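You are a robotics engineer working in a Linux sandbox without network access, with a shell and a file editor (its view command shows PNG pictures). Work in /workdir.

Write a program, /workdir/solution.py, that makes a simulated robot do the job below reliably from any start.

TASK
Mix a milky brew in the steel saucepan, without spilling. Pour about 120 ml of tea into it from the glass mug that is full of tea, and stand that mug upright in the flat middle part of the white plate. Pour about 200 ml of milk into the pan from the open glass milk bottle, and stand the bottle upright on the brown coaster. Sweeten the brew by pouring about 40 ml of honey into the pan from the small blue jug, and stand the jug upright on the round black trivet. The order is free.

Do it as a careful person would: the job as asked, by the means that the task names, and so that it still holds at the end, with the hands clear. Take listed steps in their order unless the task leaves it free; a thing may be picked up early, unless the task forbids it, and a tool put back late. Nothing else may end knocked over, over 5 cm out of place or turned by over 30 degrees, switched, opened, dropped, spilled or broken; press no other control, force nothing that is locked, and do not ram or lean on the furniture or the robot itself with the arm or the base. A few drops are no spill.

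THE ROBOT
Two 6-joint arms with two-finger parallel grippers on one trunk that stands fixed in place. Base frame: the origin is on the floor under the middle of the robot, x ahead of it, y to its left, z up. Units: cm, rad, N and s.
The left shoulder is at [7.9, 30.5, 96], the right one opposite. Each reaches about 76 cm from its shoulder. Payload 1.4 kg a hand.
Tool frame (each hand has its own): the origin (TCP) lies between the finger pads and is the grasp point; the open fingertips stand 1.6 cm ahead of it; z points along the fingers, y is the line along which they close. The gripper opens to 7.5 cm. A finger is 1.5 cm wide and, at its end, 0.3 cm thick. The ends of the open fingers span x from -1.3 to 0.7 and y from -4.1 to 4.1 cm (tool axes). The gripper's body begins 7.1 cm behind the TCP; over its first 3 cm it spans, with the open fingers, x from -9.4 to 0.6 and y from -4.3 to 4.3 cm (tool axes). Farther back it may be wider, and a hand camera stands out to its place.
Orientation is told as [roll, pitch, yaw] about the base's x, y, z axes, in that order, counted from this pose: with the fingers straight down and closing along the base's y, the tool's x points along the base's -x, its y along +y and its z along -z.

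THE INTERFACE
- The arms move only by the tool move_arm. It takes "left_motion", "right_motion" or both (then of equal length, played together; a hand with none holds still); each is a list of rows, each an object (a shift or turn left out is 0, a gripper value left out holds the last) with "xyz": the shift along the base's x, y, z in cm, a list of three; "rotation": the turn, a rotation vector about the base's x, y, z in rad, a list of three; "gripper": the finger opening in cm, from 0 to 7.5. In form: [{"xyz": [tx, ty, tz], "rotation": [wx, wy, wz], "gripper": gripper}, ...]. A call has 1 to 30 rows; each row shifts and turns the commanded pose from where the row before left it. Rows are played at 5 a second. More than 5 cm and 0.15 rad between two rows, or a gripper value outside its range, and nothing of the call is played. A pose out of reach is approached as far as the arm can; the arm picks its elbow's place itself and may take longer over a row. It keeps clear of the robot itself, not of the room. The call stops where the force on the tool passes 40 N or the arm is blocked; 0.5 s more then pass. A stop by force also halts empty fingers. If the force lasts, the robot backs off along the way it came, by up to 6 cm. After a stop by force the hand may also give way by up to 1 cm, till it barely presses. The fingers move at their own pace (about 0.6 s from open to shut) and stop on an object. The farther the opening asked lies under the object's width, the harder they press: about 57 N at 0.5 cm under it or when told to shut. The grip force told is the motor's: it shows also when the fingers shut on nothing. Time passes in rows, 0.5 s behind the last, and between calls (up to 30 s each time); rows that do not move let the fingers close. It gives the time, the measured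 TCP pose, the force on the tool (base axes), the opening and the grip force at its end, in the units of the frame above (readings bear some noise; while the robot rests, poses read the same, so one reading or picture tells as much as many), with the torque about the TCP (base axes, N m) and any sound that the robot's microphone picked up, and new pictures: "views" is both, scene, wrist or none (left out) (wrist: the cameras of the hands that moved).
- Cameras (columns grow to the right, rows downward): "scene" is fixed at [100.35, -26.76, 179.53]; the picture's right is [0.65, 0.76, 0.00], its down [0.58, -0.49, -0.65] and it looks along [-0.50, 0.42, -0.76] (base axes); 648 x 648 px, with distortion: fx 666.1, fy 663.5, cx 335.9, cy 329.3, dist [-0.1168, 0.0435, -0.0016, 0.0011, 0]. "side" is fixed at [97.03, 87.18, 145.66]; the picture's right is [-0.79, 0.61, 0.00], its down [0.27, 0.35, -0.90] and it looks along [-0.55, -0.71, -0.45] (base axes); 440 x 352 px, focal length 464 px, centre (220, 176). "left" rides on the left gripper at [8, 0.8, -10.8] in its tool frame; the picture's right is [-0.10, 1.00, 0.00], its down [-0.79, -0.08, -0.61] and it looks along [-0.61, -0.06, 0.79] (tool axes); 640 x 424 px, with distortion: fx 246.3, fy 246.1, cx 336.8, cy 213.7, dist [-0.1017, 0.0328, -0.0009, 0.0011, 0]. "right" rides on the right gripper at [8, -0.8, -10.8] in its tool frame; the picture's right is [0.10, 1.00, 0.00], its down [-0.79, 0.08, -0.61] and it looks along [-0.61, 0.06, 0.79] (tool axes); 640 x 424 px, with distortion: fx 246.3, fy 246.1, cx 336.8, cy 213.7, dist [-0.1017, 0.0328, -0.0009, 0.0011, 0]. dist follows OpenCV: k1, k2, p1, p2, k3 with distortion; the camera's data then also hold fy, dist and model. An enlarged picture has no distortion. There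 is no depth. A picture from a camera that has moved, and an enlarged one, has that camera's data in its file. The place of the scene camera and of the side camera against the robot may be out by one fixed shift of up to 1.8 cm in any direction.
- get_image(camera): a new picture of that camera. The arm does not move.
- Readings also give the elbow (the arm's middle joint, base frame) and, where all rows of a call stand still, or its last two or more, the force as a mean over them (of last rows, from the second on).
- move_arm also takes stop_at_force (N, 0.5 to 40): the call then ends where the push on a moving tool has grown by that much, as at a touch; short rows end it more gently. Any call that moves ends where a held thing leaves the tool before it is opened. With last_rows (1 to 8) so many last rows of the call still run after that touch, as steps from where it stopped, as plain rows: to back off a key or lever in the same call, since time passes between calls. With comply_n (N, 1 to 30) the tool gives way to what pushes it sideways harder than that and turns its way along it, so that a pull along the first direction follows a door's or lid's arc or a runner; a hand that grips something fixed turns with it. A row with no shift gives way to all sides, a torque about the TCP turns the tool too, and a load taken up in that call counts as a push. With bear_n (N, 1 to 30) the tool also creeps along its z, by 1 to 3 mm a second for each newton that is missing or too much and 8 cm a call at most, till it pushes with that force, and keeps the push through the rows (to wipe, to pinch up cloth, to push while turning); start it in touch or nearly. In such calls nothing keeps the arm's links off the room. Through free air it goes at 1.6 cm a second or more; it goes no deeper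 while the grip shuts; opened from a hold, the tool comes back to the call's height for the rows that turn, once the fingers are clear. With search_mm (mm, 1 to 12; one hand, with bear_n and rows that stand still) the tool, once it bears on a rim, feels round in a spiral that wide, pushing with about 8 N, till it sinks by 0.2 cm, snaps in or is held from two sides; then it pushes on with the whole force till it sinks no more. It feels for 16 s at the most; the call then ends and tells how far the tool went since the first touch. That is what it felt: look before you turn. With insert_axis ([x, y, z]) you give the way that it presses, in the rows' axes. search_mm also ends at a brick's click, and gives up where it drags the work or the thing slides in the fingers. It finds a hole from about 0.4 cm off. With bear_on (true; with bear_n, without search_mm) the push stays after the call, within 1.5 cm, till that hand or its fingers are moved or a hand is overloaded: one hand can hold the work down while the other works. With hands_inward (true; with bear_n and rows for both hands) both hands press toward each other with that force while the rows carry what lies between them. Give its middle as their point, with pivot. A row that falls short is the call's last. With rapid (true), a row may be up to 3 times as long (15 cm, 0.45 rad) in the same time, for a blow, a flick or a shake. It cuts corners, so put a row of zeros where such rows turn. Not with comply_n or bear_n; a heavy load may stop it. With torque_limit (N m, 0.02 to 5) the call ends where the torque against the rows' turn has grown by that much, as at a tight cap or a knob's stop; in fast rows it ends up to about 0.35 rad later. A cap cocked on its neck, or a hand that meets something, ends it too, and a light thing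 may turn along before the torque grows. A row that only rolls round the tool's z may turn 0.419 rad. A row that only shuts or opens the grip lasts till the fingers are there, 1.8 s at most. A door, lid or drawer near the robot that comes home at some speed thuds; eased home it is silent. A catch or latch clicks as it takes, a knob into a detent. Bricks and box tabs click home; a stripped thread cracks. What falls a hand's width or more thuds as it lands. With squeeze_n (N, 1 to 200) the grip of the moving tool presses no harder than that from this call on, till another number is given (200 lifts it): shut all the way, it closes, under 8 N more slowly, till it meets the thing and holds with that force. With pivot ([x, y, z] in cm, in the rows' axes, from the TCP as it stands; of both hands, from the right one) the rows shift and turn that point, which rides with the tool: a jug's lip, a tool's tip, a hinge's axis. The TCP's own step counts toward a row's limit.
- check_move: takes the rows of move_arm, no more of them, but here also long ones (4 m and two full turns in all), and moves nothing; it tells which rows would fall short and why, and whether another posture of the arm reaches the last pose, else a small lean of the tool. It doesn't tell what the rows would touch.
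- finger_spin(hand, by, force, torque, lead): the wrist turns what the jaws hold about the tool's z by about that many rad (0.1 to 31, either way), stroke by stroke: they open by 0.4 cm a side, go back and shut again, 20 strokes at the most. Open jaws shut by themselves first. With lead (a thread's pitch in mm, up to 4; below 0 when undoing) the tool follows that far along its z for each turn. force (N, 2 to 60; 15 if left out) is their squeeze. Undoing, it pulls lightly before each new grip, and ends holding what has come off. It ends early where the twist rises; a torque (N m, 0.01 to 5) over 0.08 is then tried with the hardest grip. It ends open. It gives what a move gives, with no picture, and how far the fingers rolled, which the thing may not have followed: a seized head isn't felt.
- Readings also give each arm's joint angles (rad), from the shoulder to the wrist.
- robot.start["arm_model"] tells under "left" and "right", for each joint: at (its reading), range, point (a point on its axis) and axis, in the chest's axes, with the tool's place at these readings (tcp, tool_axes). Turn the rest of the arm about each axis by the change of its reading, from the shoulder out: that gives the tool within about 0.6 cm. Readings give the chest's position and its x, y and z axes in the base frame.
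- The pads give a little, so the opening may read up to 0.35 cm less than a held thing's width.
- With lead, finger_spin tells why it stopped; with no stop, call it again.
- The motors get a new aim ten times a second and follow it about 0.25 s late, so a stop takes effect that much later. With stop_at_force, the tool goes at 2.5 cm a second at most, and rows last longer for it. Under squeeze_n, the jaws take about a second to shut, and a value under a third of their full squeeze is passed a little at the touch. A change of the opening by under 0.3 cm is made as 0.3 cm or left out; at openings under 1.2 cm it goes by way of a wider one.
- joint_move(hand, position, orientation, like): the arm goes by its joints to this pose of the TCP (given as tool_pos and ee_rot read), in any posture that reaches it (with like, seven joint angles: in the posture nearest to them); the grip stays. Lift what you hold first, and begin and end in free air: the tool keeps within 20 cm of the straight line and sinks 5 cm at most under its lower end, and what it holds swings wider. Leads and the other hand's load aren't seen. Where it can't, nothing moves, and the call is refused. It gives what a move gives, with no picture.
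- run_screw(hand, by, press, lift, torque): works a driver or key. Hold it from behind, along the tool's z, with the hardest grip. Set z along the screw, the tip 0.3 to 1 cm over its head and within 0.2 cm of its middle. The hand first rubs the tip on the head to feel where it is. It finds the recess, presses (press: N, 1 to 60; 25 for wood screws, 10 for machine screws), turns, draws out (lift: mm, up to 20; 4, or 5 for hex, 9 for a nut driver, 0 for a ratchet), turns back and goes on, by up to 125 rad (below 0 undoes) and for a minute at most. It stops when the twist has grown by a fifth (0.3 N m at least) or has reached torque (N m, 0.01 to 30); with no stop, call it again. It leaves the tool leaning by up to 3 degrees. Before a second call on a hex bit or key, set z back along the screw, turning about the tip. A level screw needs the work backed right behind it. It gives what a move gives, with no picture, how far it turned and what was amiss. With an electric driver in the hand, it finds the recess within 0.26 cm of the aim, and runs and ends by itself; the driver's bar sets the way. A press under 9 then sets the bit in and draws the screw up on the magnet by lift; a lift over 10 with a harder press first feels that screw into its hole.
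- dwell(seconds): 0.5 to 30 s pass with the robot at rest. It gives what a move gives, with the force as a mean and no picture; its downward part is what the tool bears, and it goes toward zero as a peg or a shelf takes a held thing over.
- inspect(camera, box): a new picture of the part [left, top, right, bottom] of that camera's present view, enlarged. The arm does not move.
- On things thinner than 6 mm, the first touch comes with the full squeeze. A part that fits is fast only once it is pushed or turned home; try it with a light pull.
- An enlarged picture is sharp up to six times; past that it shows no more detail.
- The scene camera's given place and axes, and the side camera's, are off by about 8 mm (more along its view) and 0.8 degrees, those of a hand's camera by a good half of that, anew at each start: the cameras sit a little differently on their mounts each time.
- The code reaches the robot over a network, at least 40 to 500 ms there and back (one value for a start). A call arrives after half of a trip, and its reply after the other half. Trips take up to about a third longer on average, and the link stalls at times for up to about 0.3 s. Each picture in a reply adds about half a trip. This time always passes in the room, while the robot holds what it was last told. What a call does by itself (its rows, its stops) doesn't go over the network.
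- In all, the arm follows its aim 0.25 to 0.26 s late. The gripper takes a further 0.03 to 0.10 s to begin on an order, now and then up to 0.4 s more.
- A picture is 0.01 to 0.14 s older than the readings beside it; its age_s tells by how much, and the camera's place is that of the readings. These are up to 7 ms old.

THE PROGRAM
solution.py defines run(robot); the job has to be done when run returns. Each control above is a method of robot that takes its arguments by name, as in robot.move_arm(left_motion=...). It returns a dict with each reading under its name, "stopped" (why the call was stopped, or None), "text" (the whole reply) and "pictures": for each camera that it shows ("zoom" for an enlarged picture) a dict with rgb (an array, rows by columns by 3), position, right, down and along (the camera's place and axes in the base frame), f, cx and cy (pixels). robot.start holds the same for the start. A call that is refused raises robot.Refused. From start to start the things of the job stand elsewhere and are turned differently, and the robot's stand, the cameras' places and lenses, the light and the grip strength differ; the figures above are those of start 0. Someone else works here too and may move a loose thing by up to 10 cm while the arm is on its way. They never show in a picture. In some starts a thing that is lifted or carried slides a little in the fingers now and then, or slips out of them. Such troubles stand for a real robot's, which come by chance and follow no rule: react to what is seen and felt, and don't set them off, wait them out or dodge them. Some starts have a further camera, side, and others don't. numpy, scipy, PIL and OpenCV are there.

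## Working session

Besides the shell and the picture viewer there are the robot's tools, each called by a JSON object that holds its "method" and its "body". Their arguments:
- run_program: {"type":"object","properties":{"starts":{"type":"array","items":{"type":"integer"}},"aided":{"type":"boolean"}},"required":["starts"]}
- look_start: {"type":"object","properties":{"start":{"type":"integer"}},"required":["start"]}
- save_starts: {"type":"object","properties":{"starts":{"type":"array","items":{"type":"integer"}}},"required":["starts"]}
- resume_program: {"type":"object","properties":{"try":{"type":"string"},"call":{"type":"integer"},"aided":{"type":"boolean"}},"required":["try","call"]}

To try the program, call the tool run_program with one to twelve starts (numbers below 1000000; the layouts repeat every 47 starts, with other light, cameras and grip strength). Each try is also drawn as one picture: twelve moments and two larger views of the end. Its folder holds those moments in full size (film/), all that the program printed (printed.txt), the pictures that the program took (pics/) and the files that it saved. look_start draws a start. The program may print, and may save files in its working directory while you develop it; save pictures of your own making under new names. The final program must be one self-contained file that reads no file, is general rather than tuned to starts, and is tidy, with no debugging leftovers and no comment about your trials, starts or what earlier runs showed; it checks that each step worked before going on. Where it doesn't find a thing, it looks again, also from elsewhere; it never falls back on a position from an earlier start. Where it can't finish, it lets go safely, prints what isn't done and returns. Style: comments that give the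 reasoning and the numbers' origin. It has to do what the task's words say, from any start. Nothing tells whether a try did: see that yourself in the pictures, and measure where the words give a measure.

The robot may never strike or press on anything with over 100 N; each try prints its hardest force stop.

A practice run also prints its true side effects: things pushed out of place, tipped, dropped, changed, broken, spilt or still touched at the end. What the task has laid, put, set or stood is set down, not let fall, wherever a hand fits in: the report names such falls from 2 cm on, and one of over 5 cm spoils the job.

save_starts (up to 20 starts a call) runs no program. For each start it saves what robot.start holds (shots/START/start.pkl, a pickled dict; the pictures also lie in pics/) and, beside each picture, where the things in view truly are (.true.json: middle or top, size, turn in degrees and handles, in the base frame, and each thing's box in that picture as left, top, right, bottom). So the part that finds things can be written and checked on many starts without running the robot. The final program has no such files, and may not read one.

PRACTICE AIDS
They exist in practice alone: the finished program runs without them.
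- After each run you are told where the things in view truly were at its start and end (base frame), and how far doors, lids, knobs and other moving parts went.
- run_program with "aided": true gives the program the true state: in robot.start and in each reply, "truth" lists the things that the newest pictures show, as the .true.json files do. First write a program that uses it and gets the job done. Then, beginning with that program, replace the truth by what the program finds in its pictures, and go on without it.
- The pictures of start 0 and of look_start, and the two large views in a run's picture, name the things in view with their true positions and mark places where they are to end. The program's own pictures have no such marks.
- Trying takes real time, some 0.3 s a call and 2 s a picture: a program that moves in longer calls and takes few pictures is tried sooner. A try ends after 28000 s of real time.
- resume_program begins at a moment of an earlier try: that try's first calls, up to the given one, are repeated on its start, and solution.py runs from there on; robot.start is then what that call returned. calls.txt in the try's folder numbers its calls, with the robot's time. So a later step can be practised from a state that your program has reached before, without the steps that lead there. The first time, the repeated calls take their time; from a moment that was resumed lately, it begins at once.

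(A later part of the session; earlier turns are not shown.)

```bash
cd /workdir; cat src/c_shapes.py; sed -n 1,330p src/d_vision.py
```

```text
# ---------------------------------------------------------------- the things' shapes

def circle(z, radius, count):
    return heading((np.arange(count) + 0.5) * 2 * np.pi / count) * radius + z * UP


def in_mm(length):
    return np.clip(10 * length + 0.5, 0, 399).astype(int)


class Shape:
    """A body of revolution about z, with its origin under its foot and its handle or front toward x.

    wall:   (z, radius) up the outside.
    rings:  edges that run round it, as (z, radius, roundness, part). The edge is the outline of a
            torus with that minor radius: its outer one, or its inner one if the value is negative.
            `part` tells whether "all" of it shows or only the "near" or "far" half.
    handle: (radius, z) along the handle's middle; `girth` is its half thickness and half width.
    spout:  how far the rim is drawn out opposite the handle, and over what angle.
    labels: (azimuth, half the angle it spans, bottom, top) of each paper label, and of the white field in one.
    inside: (z, radius) up the cavity.
    patch:  (z, radius) of circles that lie in its plainly coloured part.
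    colour: that part's usual colour and how much it varies, as View.colour tells it.
    """

    def __init__(self, wall, rings, patch, colour, glass=False, flat=False,
                 handle=None, girth=None, spout=None, labels=(), inside=None):
        self.wall, self.rings, self.glass, self.flat = spline(wall, 40), rings, glass, flat
        self.patch, self.colour = np.vstack([circle(z, r, 7) for z, r in patch]), np.array(colour)
        self.handle = None if handle is None else spline(handle, 20)
        self.girth, self.spout, self.labels = girth, spout, labels
        self.inside = None if inside is None else spline(inside, 60)
        self.height = max([self.wall[-1, 0]] + [z + abs(round_) for z, _, round_, _ in rings])
        self.width = self.wall[:, 1].max()
        self.centre = 0.36 * self.height * UP  # of gravity, about half full
        self.balls = self._surface_balls()
        self._to_body, self._to_handle = self._distance_tables()

    def radius(self, z):
        return np.interp(z, *self.wall.T)

    def _distance_tables(self):
        """Signed distance to the body, and distance to the handle's middle, over (radius, z) in mm."""
        r, z = np.mgrid[:400, :400] / 10
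        solid, off_handle = (r <= self.radius(z)) & (z <= self.height), np.ones(r.shape, bool)
        if self.handle is not None:
            off_handle[tuple((10 * spline(self.handle, 200)).round().astype(int).T)] = False
        return (distance_transform_edt(~solid) - distance_transform_edt(solid)) / 10, distance_transform_edt(off_handle) / 10

    def handle_gap(self, points):
        """Distance of points (in the shape's frame) from the handle."""
        if self.handle is None:
            return np.full(points.shape[:-1], np.inf)
        (thick, wide), (x, y, z) = self.girth, np.moveaxis(points, -1, 0)
        aside = np.maximum(np.abs(y) - (wide - thick), 0)
        return np.sqrt(self._to_handle[in_mm(x), in_mm(z)] ** 2 + np.minimum(x, 0) ** 2 + aside ** 2) - thick

    def body_gap(self, points):
        return self._to_body[in_mm(np.hypot(points[..., 0], points[..., 1])), in_mm(points[..., 2])]

    def _surface_balls(self):
        """Points of the surface, about 2 cm apart, in the form of hand_balls."""
        heights = np.linspace(0, self.height, int(self.height / 2) + 2)
        points = np.vstack([circle(z, self.radius(z), int(3 * self.radius(z))) for z in heights])
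        balls = np.c_[points, np.zeros(len(points))]
        if self.handle is not None:
            balls = np.vstack([balls, [(r, 0, z, self.girth[1]) for r, z in self.handle[1::2]]])
        return balls

    def outline(self, eye, body=True, details=True):
        """Points and tangents of the edges seen from `eye`, all in the shape's frame.
        The details are the edges that tell how it is turned."""
        parts = []
        if body:
            parts += ([] if self.flat else self._sides(eye)) + [self._ring(eye, *ring) for ring in self.rings]
        if details:
            parts += [self._label(eye, *label) for label in self.labels]
        if details and self.handle is not None:
            middle = np.insert(self.handle, 1, 0, axis=1)
            along = unit(np.gradient(middle, axis=0))
            across = unit(np.cross(along, middle - eye))
            half = np.hypot(self.girth[0] * np.hypot(across[:, 0], across[:, 2]), self.girth[1] * across[:, 1])
            parts += [(middle + side * half[:, None] * across, along) for side in (-1, 1)]
        points, tangents = (np.vstack(column) for column in zip(*parts))
        seen = np.ones(len(points), bool)
        if not self.flat:
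            rays = points[:, None] + unit(eye - points)[:, None] * np.arange(0.5, 20, 0.5)[:, None]
            hidden = ((self.body_gap(rays) < -0.25) & (rays[..., 2] > 0)).any(1)
            from_above = (points[:, 2] > self.height - 0.6) & (eye[2] > self.height)
            seen = ~hidden | from_above | (self.glass & (points[:, 2] > self.height - 2.5))
        self.last_groups = np.concatenate([np.full(len(a), i) for i, (a, b) in enumerate(parts)])[seen]  # DEV
        return points[seen], unit(tangents[seen])

    def _sides(self, eye):
        """The two lines along which sight grazes the wall."""
        # As many points as keep them about as far apart in the picture as those of the rings.
        length = np.ptp(self.wall[:, 0]) * np.hypot(*eye[:2]) / np.linalg.norm(eye - self.height / 2 * UP)
        z = np.linspace(*self.wall[[0, -1], 0], int(9 * length / self.width) + 2)
        r, slope = self.radius(z), (self.radius(z + 0.1) - self.radius(z - 0.1)) / 0.2
        cosine = (r + slope * (eye[2] - z)) / np.hypot(*eye[:2])
        z, r, slope, cosine = (column[np.abs(cosine) < 0.97] for column in (z, r, slope, cosine))
        parts = []
        for side in (-1, 1):
            out = heading(azimuth_of(eye) + side * np.arccos(cosine))
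            points = out * r[:, None] + z[:, None] * UP
            plain = (z < self.height - 2.3) | (out[:, 0] > -0.6) | (self.spout is None)
            parts.append((points[plain], np.cross(out - slope[:, None] * UP, points - eye)[plain]))
        return parts

    def _ring(self, eye, z, r, roundness, part):
        points = circle(z, r, int(56 * r / self.width))
        if self.spout and z > self.height / 2:
            points[:, :2] *= 1 + self.spout_bulge(azimuth_of(points))[:, None] / r
        along = np.roll(points, -1, 0) - np.roll(points, 1, 0)
        across = unit(np.cross(along, eye - points)) * np.sign(eye[2] - z)
        near = points[:, :2] @ eye[:2] > r * r
        shown = {"all": near | True, "near": near, "far": ~near}[part]
        return (points + roundness * across)[shown], along[shown]

    def _label(self, eye, middle, half, bottom, top):
        angles = middle + np.linspace(-half, half, 17)
        edge = np.vstack([grid(angles, [bottom, top], [0]), grid(angles[[0, -1]], np.linspace(bottom, top, 7), [1])])
        out = heading(edge[:, 0])
        points = out * self.radius(edge[:, 1:2]) + edge[:, 1:2] * UP
        near = (out * unit(eye - points)).sum(1) > 0.2
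        return points[near], np.where(edge[:, 2:], UP, np.cross(UP, out))[near]

    def label_borders(self, inset):
        """Points just inside the borders of the two paper labels, and their fellows just outside."""
        sides = [[], []]
        for (middle, half, bottom, top), outward in itertools.product(self.labels[:2], (0, 1)):
            # The blue line at the bottom of the back label is 0.15 cm high.
            out, low = (inset, inset) if outward else (-inset, -min(inset, 0.08))
            sides[outward] += [grid(middle + np.linspace(-1, 1, 13) * (half - 0.1), [bottom - low, top + out], [0]),
                               grid(middle + np.array([-1, 1]) * (half + out / self.width), np.linspace(bottom + 0.4, top - 0.4, 6), [0])]
        places = np.array([np.vstack(side) for side in sides])
        return heading(places[..., 0]) * self.width + places[..., 1:2] * UP

    def labelled(self, azimuths, heights, margin):
        """Whether those places of the wall lie under a label, or within `margin` cm of one."""
        covered = np.zeros(np.broadcast_shapes(np.shape(azimuths), np.shape(heights)), bool)
        for middle, half, _, top in self.labels:
            covered |= (np.abs(wrap(azimuths - middle)) < half + margin / self.width) & (heights < top + margin)
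        return covered

    def volume(self, level):
        """What the cavity holds up to that level, ml."""
        z, r = self.inside.T
        return np.interp(level, z, cumulative_trapezoid(np.pi * r ** 2, z, initial=0))

    def retained(self, tilts):
        """What stays in it at those tilts: in each slice, the part of the circle that lies below
        the highest point that the liquid has to pass on its way out."""
        (z, r), tilts = self.inside.T, np.asarray(tilts)[..., None]
        floor = z * np.cos(tilts) - r * np.sin(tilts)
        weir = np.maximum.accumulate(floor[..., ::-1], -1)[..., ::-1]
        edge = np.clip((z * np.cos(tilts) - weir) / (r * np.sin(tilts)), -1, 1)
        return np.trapezoid(r ** 2 * (np.arccos(edge) - edge * np.sqrt(1 - edge ** 2)), z)

    def lip(self, azimuth):
        """The point of the rim that way."""
        z, r = self.inside[-1]
        return heading(azimuth) * (r + self.spout_bulge(azimuth)) + z * UP

    def spout_bulge(self, azimuth):
        out, angle = self.spout or (0, 1)
        return out * np.exp(-(wrap(azimuth - np.pi) / angle) ** 2)


SHAPES = {
    "mug": Shape(
        wall=[(0.3, 3.2), (3, 3.18), (5, 3.22), (8, 3.42), (10, 3.68), (11.9, 4.0)],
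        rings=[(11.95, 3.86, 0.14, "all"), (0.3, 2.9, 0.3, "near"), (0.6, 3.05, 0.0, "near")], glass=True,
        patch=[(2, 1.8), (4, 1.8), (6, 1.8)], colour=[(-0.65, 0.07, -0.02), (0.25, 0.14, 0.05)],
        handle=[(3.9, 9.4), (5.4, 9.45), (6.0, 9.0), (5.8, 7.3), (4.95, 5.5), (3.5, 4.7)], girth=(0.4, 0.6),
        inside=[(0.6, 2.9), (3, 2.92), (5, 2.96), (8, 3.16), (10, 3.42), (12.1, 3.75)]),
    "bottle": Shape(
        wall=[(0.8, 3.6), (8, 3.6), (10.1, 3.38), (13.2, 2.62), (16.3, 1.88), (18.6, 1.85)],
        rings=[(18.6, 1.65, 0.2, "all"), (17.1, 1.9, 0.12, "near"), (0.7, 2.9, 0.7, "near")],
        labels=[(0.0, 75 * DEG, 1.22, 8.0), (np.pi, 63 * DEG, 1.53, 6.91), (np.pi, 55 * DEG, 1.68, 6.33)],
        glass=True, patch=[(9.0, 1.2), (9.7, 2.0)], colour=[(0.42, -0.15, 0.04), (0.2, 0.09, 0.04)],
        inside=[(0.6, 3.0), (1.2, 3.35), (8, 3.35), (10.1, 3.13), (13.2, 2.37), (16.3, 1.6), (18.8, 1.5)]),
    "jug": Shape(
        wall=[(0.4, 2.8), (1.5, 3.3), (3.4, 3.75), (5.5, 3.42), (7.75, 2.98), (9.7, 3.08)],
        rings=[(9.8, 2.92, 0.17, "all"), (0.4, 2.35, 0.4, "near")], spout=(0.85, 0.42),
        patch=[(1.5, 2.2), (3, 2.8), (5, 2.2)], colour=[(-0.55, -0.62, -0.08), (0.45, 0.17, 0.06)],
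        handle=[(3.3, 8.25), (4.6, 8.7), (6.2, 8.1), (7.08, 6.4), (6.5, 4.5), (5.2, 3.1), (4, 2.6)], girth=(0.43, 0.62),
        inside=[(0.5, 2.5), (1.5, 2.97), (3.4, 3.42), (5.5, 3.1), (7.75, 2.66), (10, 2.78)]),
    "pan": Shape(
        wall=[(1.0, 8.2), (2, 8.5), (4, 8.65), (8.2, 8.8)], rings=[(8.6, 9.33, 0.07, "all"), (8.3, 9.0, -0.3, "all")],
        patch=[(8, 4), (8, 7)], colour=[(-0.25, -0.16, 0.02), (0.5, 0.09, 0.04)],
        handle=[(9.3, 7.5), (13.3, 8.7), (16, 9.6), (20, 10.6), (27, 11.5)], girth=(0.85, 1.2)),
    "plate": Shape(
        wall=[(0, 6), (1.7, 10)], rings=[(1.75, 9.85, 0.15, "all")], flat=True,
        patch=[(1.2, 6), (1.5, 8.5)], colour=[(0.29, -0.08, -0.01), (0.14, 0.07, 0.04)]),
    "coaster": Shape(
        wall=[(0, 5), (0.6, 5)], rings=[(0.5, 4.9, 0.1, "far"), (0.1, 4.9, 0.1, "near")], flat=True,
        patch=[(0.6, 2.5), (0.6, 4)], colour=[(-0.06, 0.33, 0.07), (0.25, 0.09, 0.04)]),
    "trivet": Shape(
        wall=[(0, 8.5), (1.8, 8.5)], rings=[(1.4, 8.1, 0.4, "all")], flat=True,
        patch=[(1.7, 5), (1.7, 6.5), (1.7, 7.7)], colour=[(-0.42, -0.12, -0.01), (0.22, 0.08, 0.04)]),
}


class Grip(NamedTuple):
    """A way to grip a vessel across its axis."""
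    height: float
    short: float    # how far the grasp point stays short of the axis
    pitches: tuple  # of the fingers below the level, degrees
    handles: tuple  # angles from the fingers' direction round to the vessel's handle, degrees
    ways: tuple     # (back, up) from where the open hand may come, and to where it may leave
    pours: tuple = ()  # angles from the fingers' direction round to the lip; empty if it can't pour
    width: float = 6.5   # of what lies between the pads
    loose: float = 5.6   # an opening under this tells that the vessel has slid too far to go on
    amiss: tuple = ()    # (from, to, forward, up): fingers that shut to such an opening should be moved so
    drop: float = 0.0    # the way in ends with so many cm straight down
    tells: tuple = ((0, -9, 0),)  # (opening, short, height): the least `short` and `height` that an opening goes with

    def mended(self, hold, opening):
        """The vessel's pose in the tool frame, slid as far as the opening tells that it must have."""
        tool, (openings, shorts, heights) = hold.inverse(), np.transpose(self.tells)
        back = -unit(tool.R[:, 2] * [1, 1, 0])
        lack = np.interp(opening, openings, shorts) - tool.p @ back, np.interp(opening, openings, heights) - tool.p[2]
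        return tool.shifted(np.maximum(lack, 0) @ [back, UP]).inverse()


class Job(NamedTuple):
    liquid: str
    millilitres: float
    mat: str
    seat: float      # height at which the vessel stands on its mat
    leeway: float    # how far from the mat's middle it may be put
    empty: float     # the vessel's own weight, N
    density: float   # N per ml
    usual: float     # about how much it holds at first, ml
    dry: float       # up to this tilt nothing runs out of it, degrees
    steepest: float  # the largest tilt that the pour may need, degrees
    throw: float     # how far the stream may have arced beyond the lip when it passes the pan's rim
    grips: tuple

    def weight(self, volume=None):
        return self.empty + self.density * (self.usual if volume is None else volume)


# Mug and bottle pour to the side of the fingers: the wrist rolls, which costs no reach, and the
# weight bears on the pads instead of twisting between them.
SIDEWAYS = (90, -90, 72, -72, 58, -58)
JOBS = {
    # The jug's handle is in the way of such a grip. It is taken from above with its spout toward the
    # hand's camera, which then looks into it, and pours by raising the fingers. So steep a hand
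    # doesn't reach far, so the jug is taken anew by a flat grip on its neck for the trivet.
    "jug": Job("honey", 40, "trivet", 1.8, 4.5, 2.2, 0.0139, 112, 50, 97, 0.5, (
        Grip(8.9, 0.85, (80, 74), (0, 12, -12), ((1.0, 5.5), (7.0, 2.0)), (180,), 6.1, amiss=(6.17, 7.0, 0.0, 0.45)),
        Grip(8.5, 0.0, (70, 55), (0, 30, -30, 180, 150, -150), ((2.5, 6.0),)),
< truncated lines 255-329 >
...lf._tones:
            self._tones[blur] = cv2.GaussianBlur(np.log(self.rgb.astype(np.float32) + 15), (0, 0), blur)
        return self._tones[blur]

    def colour(self, points, blur=1.0):
        """Brightness, redness (against blue) and greenness at the points, counted from `white`."""
        tone = sample(self.tone(blur), self.project(points)) - self.white
        return tone @ np.array([[1 / 3, 1, -0.5], [1 / 3, 0, 1], [1 / 3, -1, -0.5]])

    def edges(self, blur):
        """Per pixel (cos, sin) of twice the edge normal's angle, times the edge's distinctness.
        Summed along an outline, edges that follow it add up and clutter cancels."""
        blur = round(blur * 2) / 2
        if blur not in self._edges:
            fine = max(0.75, blur / 2)
            gy, gx = (fine * slope for slope in np.gradient(self.tone(fine), axis=(0, 1)))
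            xx, yy, xy = (gx * gx).sum(-1), (gy * gy).sum(-1), (gx * gy).sum(-1)
            field = np.dstack([xx - yy, 2 * xy]) / (xx + yy + FAINT ** 2)[..., None]
            self._edges[blur] = cv2.GaussianBlur(field, (0, 0), max(0.5, 0.7 * blur))
        return self._edges[blur]

    def normals(self, points, tangents):
        """The pixels of an outline, and its normals there."""
        pixels = self.project(points)
        along = unit(self.project(points + 0.02 * tangents) - pixels)
        return pixels, along[..., ::-1] * [1, -1]

    def edge_profile(self, pixels, normals, offsets, blur):
        """How distinct (0 to 1) an edge is at each offset along each normal."""
        step = offsets[1] - offsets[0]
        across = np.r_[offsets[0] - step, offsets, offsets[-1] + step][:, None] * normals[:, None, None]
        along = np.array([-2, 0, 2])[:, None, None] * blur * (normals[:, ::-1] * [-1, 1])[:, None, None]
        grid = pixels[:, None, None] + along + across
        tone = sample(self.tone(blur), grid).mean(1)
        slope = np.linalg.norm(tone[:, 2:] - tone[:, :-2], axis=-1) / (2 * step) * blur
        return slope ** 2 / (slope ** 2 + FAINT ** 2) * self.frames(grid[:, 1, 1:-1])


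FAINT = 0.045  # slope of the tone (per blur width) that counts as half an edge; grain stays below it


def sample(image, pixels):
    flat = pixels.reshape(-1, 2).astype(np.float32)
    padded = np.resize(flat, (len(flat) // 1024 + 1, 1024, 2))
    values = cv2.remap(image, padded, None, cv2.INTER_LINEAR, borderMode=cv2.BORDER_REPLICATE)
    return values.reshape(-1, image.shape[2])[:len(flat)].reshape(pixels.shape[:-1] + image.shape[2:])


def sight_gap(eye, points, balls):
    """By how much the lines of sight to the points miss the balls (..., n, 4)."""
    rays, to_balls = points - eye, balls[..., :3] - eye
    length = np.linalg.norm(rays, axis=-1, keepdims=True)
    along = (rays / length) @ np.swapaxes(to_balls, -1, -2)
    nearest = np.clip(along, 0, length)
    miss = np.sqrt(np.maximum((to_balls ** 2).sum(-1)[..., None, :] - 2 * along * nearest + nearest ** 2, 0))
    return (miss - balls[..., None, :, 3]).min(-1, initial=99.0)


def seen_outline(view, shape, pose, **parts):
    """The shape's outline as the view would show it, in the base frame."""
    points, tangents = shape.outline((view.eye - pose.p) @ pose.R, **parts)
    return pose.carry(points), tangents @ pose.R.T


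def match(view, points, tangents, shifts, slack):
    """How well the outline follows edges at each shift, allowing it to be `slack` cm off."""
    _, normals = view.normals(points, tangents)
    double = np.c_[normals[:, 0] ** 2 - normals[:, 1] ** 2, 2 * normals[:, 0] * normals[:, 1]]
    pixels = view.project(points + shifts[:, None])
    field = sample(view.edges(np.clip(slack * view.scale(points.mean(0)), 1, 10)), pixels)
    return ((field * double).sum(-1) * view.frames(pixels)).mean(-1)


def fit(view, shape, pose, spread, reach):
    """Draws the shape's outline onto the picture's edges, from at most `reach` cm off.
    `spread` is how far the pose may be wrong (three shifts, three turns).
    Gives the pose and the share of its visible outline that lies on edges."""
    middle = np.array([0, 0, shape.height / 2])
    stiffness, moved = 1 / (np.array(spread, float) + 1e-5) ** 2, np.zeros(6)
    scale = view.scale(pose.carry(middle)[0])
    for width in np.geomspace(reach * scale / 2, min(reach * scale / 2, max(0.05 * scale, 1.25)), 7):
        points, tangents = seen_outline(view, shape, pose)
        seen = view.sees(points)
        if seen.sum() < max(10, 0.2 * len(seen)):
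            return pose, 0.0
        points, centre = points[seen], pose.carry(middle)[0]
        pixels, normals = view.normals(points, tangents[seen])
        slopes = np.stack([((view.project(points + 0.01 * e) - pixels) * normals).sum(1) / 0.01 for e in np.eye(3)], -1)
        slopes = np.hstack([slopes, np.cross(points - centre, slopes)])
        blur = float(np.clip(width / 3, 0.75, 3))
        offsets = np.arange(-3 * width, 3 * width + 1e-6, max(0.6 * blur, width / 8))
        profile, step = view.edge_profile(pixels, normals, offsets, blur), np.zeros(6)
        # Each point is drawn to the mean of the edges near it, the harder the more distinct they are.
        for narrowing in np.linspace(1, 0.58, 8):
            window = np.exp(-0.5 * ((offsets - (slopes @ step)[:, None]) / (width * narrowing)) ** 2)
            mass = (profile * window).sum(1)
            aims = (profile * window) @ offsets / (mass + 1e-9)
            weights = mass / (mass + 0.15 * window.sum(1) + 1e-9) / (2 * width ** 2)
            step = np.linalg.solve(slopes.T @ (weights[:, None] * slopes) + np.diag(stiffness),
                                   slopes.T @ (weights * aims) - stiffness * moved)
        moved += step
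        R = turn(step[3:]) @ pose.R
        pose = Pose(centre + step[:3] - R @ middle, R)
    return pose, float(np.mean([np.interp(at, offsets, row) for at, row in zip(slopes @ step, profile)]))


def peaks(shifts, scores, count, apart):
    """Indices of the best scores, no two of them closer than `apart`."""
    scores, found = scores.copy(), []
    while len(found) < count and np.isfinite(scores.max()):
        found.append(scores.argmax())
        scores[np.linalg.norm(shifts - shifts[found[-1]], axis=1) < apart] = -np.inf
    return found


def likeness(view, shape, points):
    """How well (0 to 1) the colour at each point suits the shape."""
    usual, spread = shape.colour
    off = (((view.colour(points, 1.5) - usual) / spread) ** 2).sum(-1)
    return view.frames(view.project(points)) / (1 + (off / 4) ** 2)


def on_edges(view, shape, pose, details=True):
    """How well (up to 1) the outline lies on edges; 0 if too little of it shows."""
    points, tangents = seen_outline(view, shape, pose, details=details)
    seen = view.sees(points)
    return float(match(view, points[seen], tangents[seen], np.zeros((1, 3)), 0.06)[0]) if seen.mean() > 0.25 else 0.0


def judge(view, shape, pose):
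    """How sure it is that the thing is there: outline (up to 1) and colour (up to 0.4)."""
    patch = pose.carry(shape.patch)
    plain = view.sees(patch)
    return on_edges(view, shape, pose, not shape.glass) + 0.4 * (likeness(view, shape, patch[plain]).mean() if plain.any() else 0.5)


def shown(view, shape, pose):
    """The share of the thing's outline that nothing hides."""
    return view.sees(seen_outline(view, shape, pose)[0]).mean()


def label_scores(view, shape, pose, turns):
    """How well the blue of the labels is where it should be with the bottle turned by each of `turns`.
    The front label has blue in every column; the back one is white with a blue border."""
    angles = np.arange(0, 2 * np.pi, 2 * DEG)
    points = pose.carry(heading(angles) * shape.width + np.linspace(2.6, 5.4, 8)[:, None, None] * UP)
    seen = view.sees(points) & ((heading(angles) @ pose.R.T * unit(view.eye - points)).sum(-1) > 0.25)
    blue = np.clip((-0.55 - np.sort(view.colour(points)[..., 1], axis=0)[1]) / 0.15, -1, 1) * seen.mean(0)
    expected = np.interp(np.abs(wrap(angles - turns[:, None])) / DEG, [72, 78, 114, 120, 122, 128], [1, -1, -1, 1, 1, -1])
    return expected @ blue / 75


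def turn_scores(view, shape, pose, turns):
    """How well the handle lies on edges with the thing turned by each of `turns` about its axis."""
    if shape.labels:
        return label_scores(view, shape, pose, turns)
    scores = np.zeros(len(turns))
    core = np.array([(0, 0, z, shape.radius(z)) for z in np.arange(2, shape.height - 1)])
    for i, angle in enumerate(turns):
        turned = pose @ upright(np.zeros(3), angle)
        points, tangents = seen_outline(view, shape, turned, body=False)
        seen = view.sees(points)
        if shape.glass:  # before the glass itself, its streaks would pass for a handle
            seen &= sight_gap(view.eye, view.eye + 2 * (points - view.eye), placed(core, pose)) > 0.1
        if seen.any():
            scores[i] = match(view, points[seen], tangents[seen], np.zeros((1, 3)), 0.15)[0] * seen.sum() / 40
        if not shape.glass:
            scores[i] += 0.4 * likeness(view, shape, turned.carry(np.insert(shape.handle[5:15], 1, 0, axis=1))).mean()
    return scores


def all_round(shape):
    """Turns about the axis that move the thing's outermost point by 0.3 cm each."""
    return np.arange(0, 2 * np.pi, 0.3 / np.hypot(*shape.balls[:, :2].T).max())


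def faced(view, shape, pose):
    """The pose turned about its axis so that its details are where the picture has them."""
    if shape.flat:
        return pose
    turns = all_round(shape)
    return pose @ upright(np.zeros(3), turns[turn_scores(view, shape, pose, turns).argmax()])


def candidates(view, shape, tiles, shifts, slack, count, others=None):
    """The likeliest poses of the thing, best first. Each of the poses `tiles` is tried at all
    `shifts`, which must be small enough to leave the outline much the same.
    Places that one of the things `others` takes up are left out."""
    places, scores, axes = [], [], []
    for tile in tiles:
        patch = tile.carry(shape.patch)
        # Some of the patch may be hidden, so its better half counts.
        colours = np.sort(likeness(view, shape, patch + shifts[:, None]))[:, len(patch) // 2:].mean(-1)
        likely = colours >= 0.4 * colours.max() + 1e-3
        for name, pose in (others or {}).items():
            likely &= np.linalg.norm((tile.p + shifts - pose.p)[:, :2], axis=1) > SHAPES[name].width + shape.width - 3
        if likely.any():
            points, tangents = seen_outline(view, shape, tile, details=False)
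            seen = view.sees(points) | (len(tiles) > 1)
            if seen.any():
                scores.append(match(view, points[seen], tangents[seen], shifts[likely], slack) + 0.3 * colours[likely])
                places.append(tile.p + shifts[likely])
                axes += [tile.R] * likely.sum()
    if not places:
        return []
    places, scores = np.vstack(places), np.concatenate(scores)
    return [Pose(places[i], axes[i]) for i in peaks(places, scores, count, 4 * slack)]


def locate(view, shape, guess, across, tilt=0.07, others=None, roam=0.0, turned=False):
    """Finds the thing near a guess that is up to `across` cm and about `tilt` rad off. It may also
    have been moved `roam` cm over the worktop, or `turned`. Gives its pose and judge's verdict."""
    sight = middle_of(shape, guess) - view.eye
    distance, along = np.linalg.norm(sight), unit(sight)
    side = unit(np.cross(along, view.camera.R[:, 1]))
    across = max(across, 3.0 * (roam > 0))
    step = max(0.15, across / 10)
    shifts = grid(span(across, step), span(across, step), span(min(across, 0.1 * distance), 0.05 * distance))
    shifts = shifts @ np.array([side, np.cross(along, side), along])
    tiles = [guess.shifted(by) for by in grid(span(roam, 5), span(roam, 5), [0]) if np.hypot(*by[:2]) < roam + 3]
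    best = guess, 0.0
    for pose in candidates(view, shape, tiles, shifts, 0.8 * step, 3 + 2 * (roam > 0), others):
        pose = faced(view, shape, pose) if turned else pose
        pose, _ = fit(view, shape, pose, [min(across, 1.0)] * 3 + [tilt, tilt, 0.15], 0.15 + 1.2 * step + 3 * tilt)
        best = max(best, (pose, judge(view, shape, pose)), key=lambda pair: pair[1])
    return best


def follow(view, shape, guess, shifts, spread, details=True):
    """Finds the thing at one of small `shifts` from where it was; the least shift wins a tie."""
    points, tangents = seen_outline(view, shape, guess, details=details)
    seen = view.sees(points)
    if not seen.any():
        return guess, 0.0
    scores = match(view, points[seen], tangents[seen], shifts, 0.08) - 0.04 * np.linalg.norm(shifts, axis=1)
    pose, _ = fit(view, shape, guess.shifted(shifts[scores.argmax()]), spread, 0.2 + 4 * max(spread[3:5]))
    return pose, judge(view, shape, pose)


def by_labels(view, shape, guess, reach, turns, tilt):
    """Finds the bottle up to `reach` cm, `turns` rad about its axis and about `tilt` rad from a guess.
    Its glass is faint, so the borders of its labels count most: blue inside, and not blue outside."""
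    pose = guess
    for step in np.geomspace(reach / 7, 0.05, 2 + (reach > 1)):
        along = unit(pose.p + 4.5 * pose.R[:, 2] - view.eye)  # to the labels' middle
        side = unit(np.cross(along, pose.R[:, 2]))
        shifts = grid(span(reach, step), span(reach, step), span(1.5 * reach, 3 * step)) @ np.array([side, np.cross(side, along), along])
        tried = []
        for angle in span(turns, 1.3 * step / shape.width):
            turned = pose @ upright(np.zeros(3), angle)
            inner, outer = turned.carry(shape.label_borders(0.7 * step + 0.04))
            seen = view.sees(inner) & (((outer - turned.p) * [1, 1, 0] * unit(view.eye - outer)).sum(1) > 0.25 * shape.width)
            points, tangents = seen_outline(view, shape, turned, details=False)
            plain = view.sees(points) & (np.arange(len(points)) % 2 == 0)
            if seen.any() and plain.any():
                redder = view.colour(outer[seen] + shifts[:, None], 0.75) - view.colour(inner[seen] + shifts[:, None], 0.75)
                scores = np.tanh(redder[..., 1] / 0.3).sum(1) / (seen.sum() + 2) - 0.02 * np.linalg.norm(shifts, axis=1)
                scores += 0.7 * match(view, points[plain], tangents[plain], shifts, 0.8 * step)
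                tried.append((scores.max(), turned.shifted(shifts[scores.argmax()])))
        if not tried:
            return guess, 0.0
        sure, pose = max(tried, key=lambda pair: pair[0])
        pose, _ = fit(view, shape, pose, [0.3] * 3 + [tilt, tilt, 0.05], 0.25 + step)
        reach, turns = 1.5 * step, 2 * step / shape.width
    return pose, sure - 0.2  # so that it compares with judge's verdict


def plumb(view):
    """The turn that sets the camera level, or None if the picture doesn't tell that to 0.7 degrees.
    Most straight edges of a kitchen run along the base's axes."""
```

```bash
cd /workdir; sed -n 250,270p src/c_shapes.py; sed -n 1,62p src/d_vision.py; sed -n 328,403p src/d_vision.py; cat src/d_x.py
```

```text
    # hand's camera, which then looks into it, and pours by raising the fingers. So steep a hand
    # doesn't reach far, so the jug is taken anew by a flat grip on its neck for the trivet.
    "jug": Job("honey", 40, "trivet", 1.8, 4.5, 2.2, 0.0139, 112, 50, 97, 0.5, (
        Grip(8.9, 0.85, (80, 74), (0, 12, -12), ((1.0, 5.5), (7.0, 2.0)), (180,), 6.1, amiss=(6.17, 7.0, 0.0, 0.45)),
        Grip(8.5, 0.0, (70, 55), (0, 30, -30, 180, 150, -150), ((2.5, 6.0),)),
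        Grip(8.4, 0.5, (10, 18, 26), (0, 25, -25, 180, 160, -160), ((9.0, 3.0), (7.0, 6.0), (3.0, 7.0))))),
    # The mug's rim is wider than the hand opens, so the hand passes under it, with the handle between
    # the fingers or away from them. It stops short of the axis, or the handle would meet the palm.
    "mug": Job("tea", 120, "plate", 0.8, 0.0, 2.2, 0.0098, 205, 39, 80, 2.5, (
        Grip(6.0, 0.5, (26, 30), (180, 170, -170, 160, -160, 0, 20, -20, 40, -40), ((8.5, 2.0), (7.5, 0.5)), SIDEWAYS,
             6.9, 6.75, (6.0, 6.9, 0.25, 0.3), tells=((6.45, 1.5, 0), (7.05, 0.5, 0), (7.5, -0.3, 0))),)),
    # The bottle would slide and swing in a grip on its tapering shoulder, so it is held by its body, at
    # its centre of gravity. That is within 0.3 cm of the hand's opening: the fingers come down over the taper.
    "bottle": Job("milk", 200, "coaster", 0.6, 0.0, 3.8, 0.0101, 337, 39, 94, 2.5, (
        Grip(7.0, 0.3, (22, 26, 30), tuple(range(-170, 181, 10)), ((9.0, 3.0), (7.5, 1.0)), SIDEWAYS,
             6.9, 6.5, drop=3.8, tells=((5.0, -9, 13.7), (6.45, -9, 10.7), (6.7, -9, 9.2), (6.8, -9, 0))),)),
}


# ---------------------------------------------------------------- pictures

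class View:
    """A picture with its camera. `mend` corrects the camera's given pose."""

    def __init__(self, picture, mend=None):
        axes = np.array([picture["right"], picture["down"], picture["along"]], float).T
        self.camera = Pose(np.array(picture["position"], float), axes)
        if mend is not None:
            self.camera = mend @ self.camera
        self.eye = self.camera.p
        self.rgb = picture["rgb"]
        self.focal = np.array([picture["f"], picture.get("fy", picture["f"])])
        self.centre = np.array([picture["cx"], picture["cy"]]) - 0.5
        self.dist = picture.get("dist")
        self.size = np.array(self.rgb.shape[1::-1])
        self.screens = np.zeros((0, 4))  # balls (x, y, z, radius) that may hide things
        self.white = np.zeros(3)         # the tone that colours are counted from
        self._tones, self._edges = {}, {}

    def box_round(self, points):
        """The box, of the picture's own proportions and inside it, that holds the points."""
        pixels = self.project(points)
        low, high = np.maximum(pixels.min(0), 0), np.minimum(pixels.max(0), self.size)
        half = self.size * np.clip(((high - low) / self.size).max(), 1 / 6, 1) / 2  # sharp up to six times
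        middle = np.clip((low + high) / 2, half, self.size - half)
        return [int(v) for v in np.r_[middle - half, middle + half]]

    def project(self, points):
        d = (points - self.eye) @ self.camera.R
        xy = d[..., :2] / np.maximum(d[..., 2:], 1e-3)
        if self.dist is not None:
            k1, k2, p1, p2 = self.dist[:4]
            x, y = xy[..., 0], xy[..., 1]
            r2 = np.minimum(x * x + y * y, 4)
            gain = 1 + k1 * r2 + k2 * r2 * r2
            xy = np.stack([x * gain + 2 * p1 * x * y + p2 * (r2 + 2 * x * x),
                           y * gain + p1 * (r2 + 2 * y * y) + 2 * p2 * x * y], -1)
        return xy * self.focal + self.centre

    def rays(self, pixels):
        """The directions in which those pixels (n, 2) look."""
        xy = (pixels - self.centre) / self.focal
        if self.dist is not None:
            xy = cv2.undistortPoints(xy[:, None], np.eye(3), np.array(self.dist, float))[:, 0]
        return unit(np.c_[xy, np.ones(len(xy))]) @ self.camera.R.T

    def scale(self, point):
        """Pixels to the cm at that point."""
        return self.focal[0] / max((point - self.eye) @ self.camera.R[:, 2], 1)

    def frames(self, pixels):
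        return ((pixels > 2) & (pixels < self.size - 3)).all(-1)

    def sees(self, points):
        return self.frames(self.project(points)) & (sight_gap(self.eye, points, self.screens) > 0)

    def tone(self, blur):
        """The smoothed picture in log units, where shade and colour cast are mere offsets."""
        blur = round(blur * 4) / 4
        if blur not in self._tones:
            self._tones[blur] = cv2.GaussianBlur(np.log(self.rgb.astype(np.float32) + 15), (0, 0), blur)
def plumb(view):
    """The turn that sets the camera level, or None if the picture doesn't tell that to 0.7 degrees.
    Most straight edges of a kitchen run along the base's axes."""
    grey = np.clip(70 * (view.tone(0.75).mean(-1) - 2.7), 0, 255).astype(np.uint8)
    found = cv2.createLineSegmentDetector(cv2.LSD_REFINE_NONE, 1.0, 0.6, 1.0).detect(grey)[0]
    if found is None:
        return None
    starts, ends = found.reshape(-1, 2, 2).swapaxes(0, 1)
    a, b, length = view.rays(starts), view.rays(ends), np.linalg.norm(ends - starts, axis=1)
    good = (length > 12) & (sight_gap(view.eye, view.eye + 30 * unit(a + b), view.screens) > 0.3)
    normals, middles, length = unit(np.cross(a, b))[good], unit(a + b)[good], length[good]
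    errors = grid(span(8, 0.35), span(8, 0.35), span(2.5, 0.5)) * DEG
    axes = turn(errors)
    askew = ((normals @ axes) ** 2 / np.maximum(1 - (middles @ axes) ** 2, 0.05)).min(-1)
    # An edge's ends are good to a quarter pixel, and 25 pixels of edge count as one observation.
    evidence = np.exp(-0.5 * askew / ((0.3 * DEG) ** 2 + (0.25 / length) ** 2)) @ np.minimum(length, 80) / 25
    evidence -= 0.5 * ((errors / DEG / [3.5, 3.5, 1]) ** 2).sum(1)
    weights = np.exp(evidence - evidence.max())
    mean = np.average(errors, 0, weights) * [1, 1, 0]
    return turn(-mean) if np.average(((errors - mean)[:, :2] ** 2).sum(1), 0, weights) < (0.7 * DEG) ** 2 else None


def middle_of(shape, pose):
    return pose.p + pose.R[..., 2] * shape.height / 2


def at_height(view, point, height):
    """The point slid along the line of sight to that height: a picture tells distance poorly."""
    return view.eye + (point - view.eye) * (height - view.eye[2]) / (point[2] - view.eye[2])


def stood(view, shape, pose, height):
    """The seen pose made upright and brought to the height that the thing stands at."""
    middle = at_height(view, middle_of(shape, pose), height + shape.height / 2)
    return upright(np.r_[middle[:2], height], azimuth_of(pose.R[:, 0]))


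def resect(view, seen, things):
    """Where a hand's camera truly is among the things, from the directions in which it saw them.
    Gives the turn that mends its axes, and the shift from its given place to that among the things."""
    bearings = unit(np.array([middle_of(SHAPES[name], pose) - view.eye for name, pose in seen.items()]))
    places = np.array([middle_of(SHAPES[name], things[name]) - view.eye for name in seen])

    def misfit(x):  # in units of what each may be off: bearings 0.4 deg, the hand 4 deg, the map 3 cm, height 0.5 cm
        off = (bearings @ turn(x[:3]).T - unit(places - x[3:])) / 0.007
        return np.r_[off.ravel(), x[:3] / 0.07, x[3:] / [3.0, 3.0, 0.5]]

    x = least_squares(misfit, np.zeros(6), loss="cauchy", f_scale=1.5, x_scale=[0.02] * 3 + [1] * 3).x
    return turn(x[:3]), x[3:]


def worktop_tone(view):
    """The median tone of the worktop, which is mostly bare."""
    points = grid(np.arange(42, 80, 2.0), np.arange(-40, 50, 2.0), [COUNTER])
    return np.median(sample(view.tone(1), view.project(points[view.sees(points)])), 0)


class Fingers:
    """The outline of the open fingers as their hand's camera sees it (tool frame)."""
    height = 0.0
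    LOWER_EDGE = spline([(0.7, 3.98, 1.22), (0.7, 4.19, -0.08), (0.7, 4.55, -1.78), (0.7, 5.31, -3.58), (0.7, 6.0, -5.28)], 22)
    UPPER_EDGE = spline([(-0.68, 3.75, 1.22), (-1.83, 3.75, -0.08), (-2.79, 3.75, -1.38), (-3.57, 3.75, -2.58)], 14)

    def outline(self, eye):
        edges = [edge * [1, side, 1] for edge in (self.LOWER_EDGE, self.UPPER_EDGE) for side in (-1, 1)]
        return np.vstack(edges), unit(np.vstack([np.gradient(edge, axis=0) for edge in edges]))


def mount_error(view, tool):
    """The correction (tool frame) that makes the hand's camera see the fingers where they are."""
    shifts = grid(*[span(1.5, 0.1)] * 3)
    scores = match(view, *seen_outline(view, Fingers(), tool), shifts, 0.08) - 0.02 * (shifts ** 2).sum(1)
    seen, _ = fit(view, Fingers(), tool.shifted(shifts[scores.argmax()]), [0.4] * 3 + [0.005] * 3, 0.15)
    return seen.inverse() @ tool




# ---------------------------------------------------------------- gauging

def slid_down(view, shape, pose):
    """How far below `pose` the held mug has slid. Clear glass takes on whatever is behind it,
    so only the edges of its thick foot count, and no slide is likeliest."""
    points, tangents = shape.outline((view.eye - pose.p) @ pose.R)
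    foot = (points[:, 2] < 1.4) & (np.abs(tangents[:, 2]) < 0.5)
    if not foot.any():
        return 0.0
    drops = np.arange(-0.9, 2.0, 0.03)
    scores = match(view, pose.carry(points[foot]), tangents[foot] @ pose.R.T, -drops[:, None] * pose.R[:, 2], 0.05)
    best = (scores - 0.08 * np.minimum(np.abs(drops) / 0.3, 1) - 0.03 * np.abs(drops)).argmax()
    slid_down.dev = scores[best], np.where(np.abs(drops - drops[best]) > 0.25, scores, -1).max()  # DEV
    return float(drops[best]) if scores[best] > 0.15 else 0.0


def swung(view, shape, tool, hold):
    """The hold of the jug, which may have slid, and swung about the line between the pads.
    It changes only if the outline then fits well, and clearly better."""
    shifts, tried = grid(span(0.8, 0.1), [0], span(0.8, 0.1)) @ tool.R.T, []
    for angle in span(24 * DEG, 2 * DEG):
        guess = tool @ Pose(np.zeros(3), turn([0, 1, 0], angle)) @ hold
        points, tangents = seen_outline(view, shape, guess)
        seen = view.sees(points)
        if seen.any():
            scores = match(view, points[seen], tangents[seen], shifts, 0.08) - 0.04 * np.linalg.norm(shifts, axis=1)
            tried.append((scores.max() - 0.1 * abs(angle) - min(0.7 * abs(angle), 0.05), guess.shifted(shifts[scores.argmax()])))
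    if not tried:
        return hold
    found, _ = fit(view, shape, max(tried, key=lambda pair: pair[0])[1], [0.2] * 3 + [0.02, 0.02, 0.04], 0.3)
    now, before = on_edges(view, shape, found), on_edges(view, shape, tool @ hold)
    swung.dev = now, before  # DEV
    return tool.inverse() @ found if now > max(before + 0.06, 0.5) else hold


def amber_area(view, pose):
    """How much (square cm) of the jug's spout shows honey: a band, under 1 cm high, that is
    redder than both the jug's dark inside above it and its blue wall below."""
    step = 0.05
    points = grid(np.arange(-4.9, -2.0, step), span(1.4, step), [SHAPES["jug"].height - 0.1])
    above, here, below = (view.colour(pose.carry(points + [x, 0, 0]), 0.75)[:, 1] for x in (0.8, 0, -0.8))
    return float(np.clip((here - np.maximum(above, below) - 0.25) / 0.2, 0, 1).sum() * step ** 2)


def liquid_volume(view, shape, pose, expected, doubt):
    """What an upright glass vessel holds, by the edge that its level draws on the near wall."""
    levels = np.arange(1.5, 11.8, 0.03)
    azimuths = azimuth_of((view.eye - pose.p) @ pose.R) + span(57 * DEG, 3 * DEG)
    outward = heading(azimuths) * (shape.radius(levels) - 0.22)[:, None, None]  # the glass is about that thick
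    heights = levels[:, None] - outward @ pose.R[2] / pose.R[2, 2]  # the level stays level if the vessel leans
    points = pose.carry(outward + heights[..., None] * UP)
    bare = ~shape.labelled(azimuths, heights, 0.3) & view.frames(view.project(points))
    step = view.colour(points - 0.12 * pose.R[:, 2]) - view.colour(points + 0.12 * pose.R[:, 2])
    if shape.labels:
        # Milk hides all behind it, so in each column its level is the lowest edge. Above 7.5 cm the
        # hand's shadow has edges too; there it is enough that the milk is smooth just below.
        edge = np.tanh((step ** 2).sum(-1) / 0.1 ** 2) * bare
        below = np.maximum(np.maximum.accumulate(edge * (levels < 7.5)[:, None]), 0.7 * edge)
        strength = edge - np.vstack([0 * below[:10], below[:-10]])
    else:  # tea takes the blue out of whatever is behind it, and leaves the red
        strength = 0.6 * np.tanh(step @ [-1, 1 / 2, 1 / 3] / 0.15) + 0.4 * np.tanh(step[..., 1] / 0.1)
    scores, volumes = (strength * bare).sum(1) / (bare.sum(1) + 3), shape.volume(levels)
    best = (scores - 0.05 * np.minimum(((volumes - expected) / doubt) ** 2, 8)).argmax()
    liquid_volume.dev = scores[best], np.where(np.abs(levels - levels[best]) > 0.4, scores, -1).max()  # DEV
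    return float(volumes[best]) if scores[best] > 0.2 else None
```

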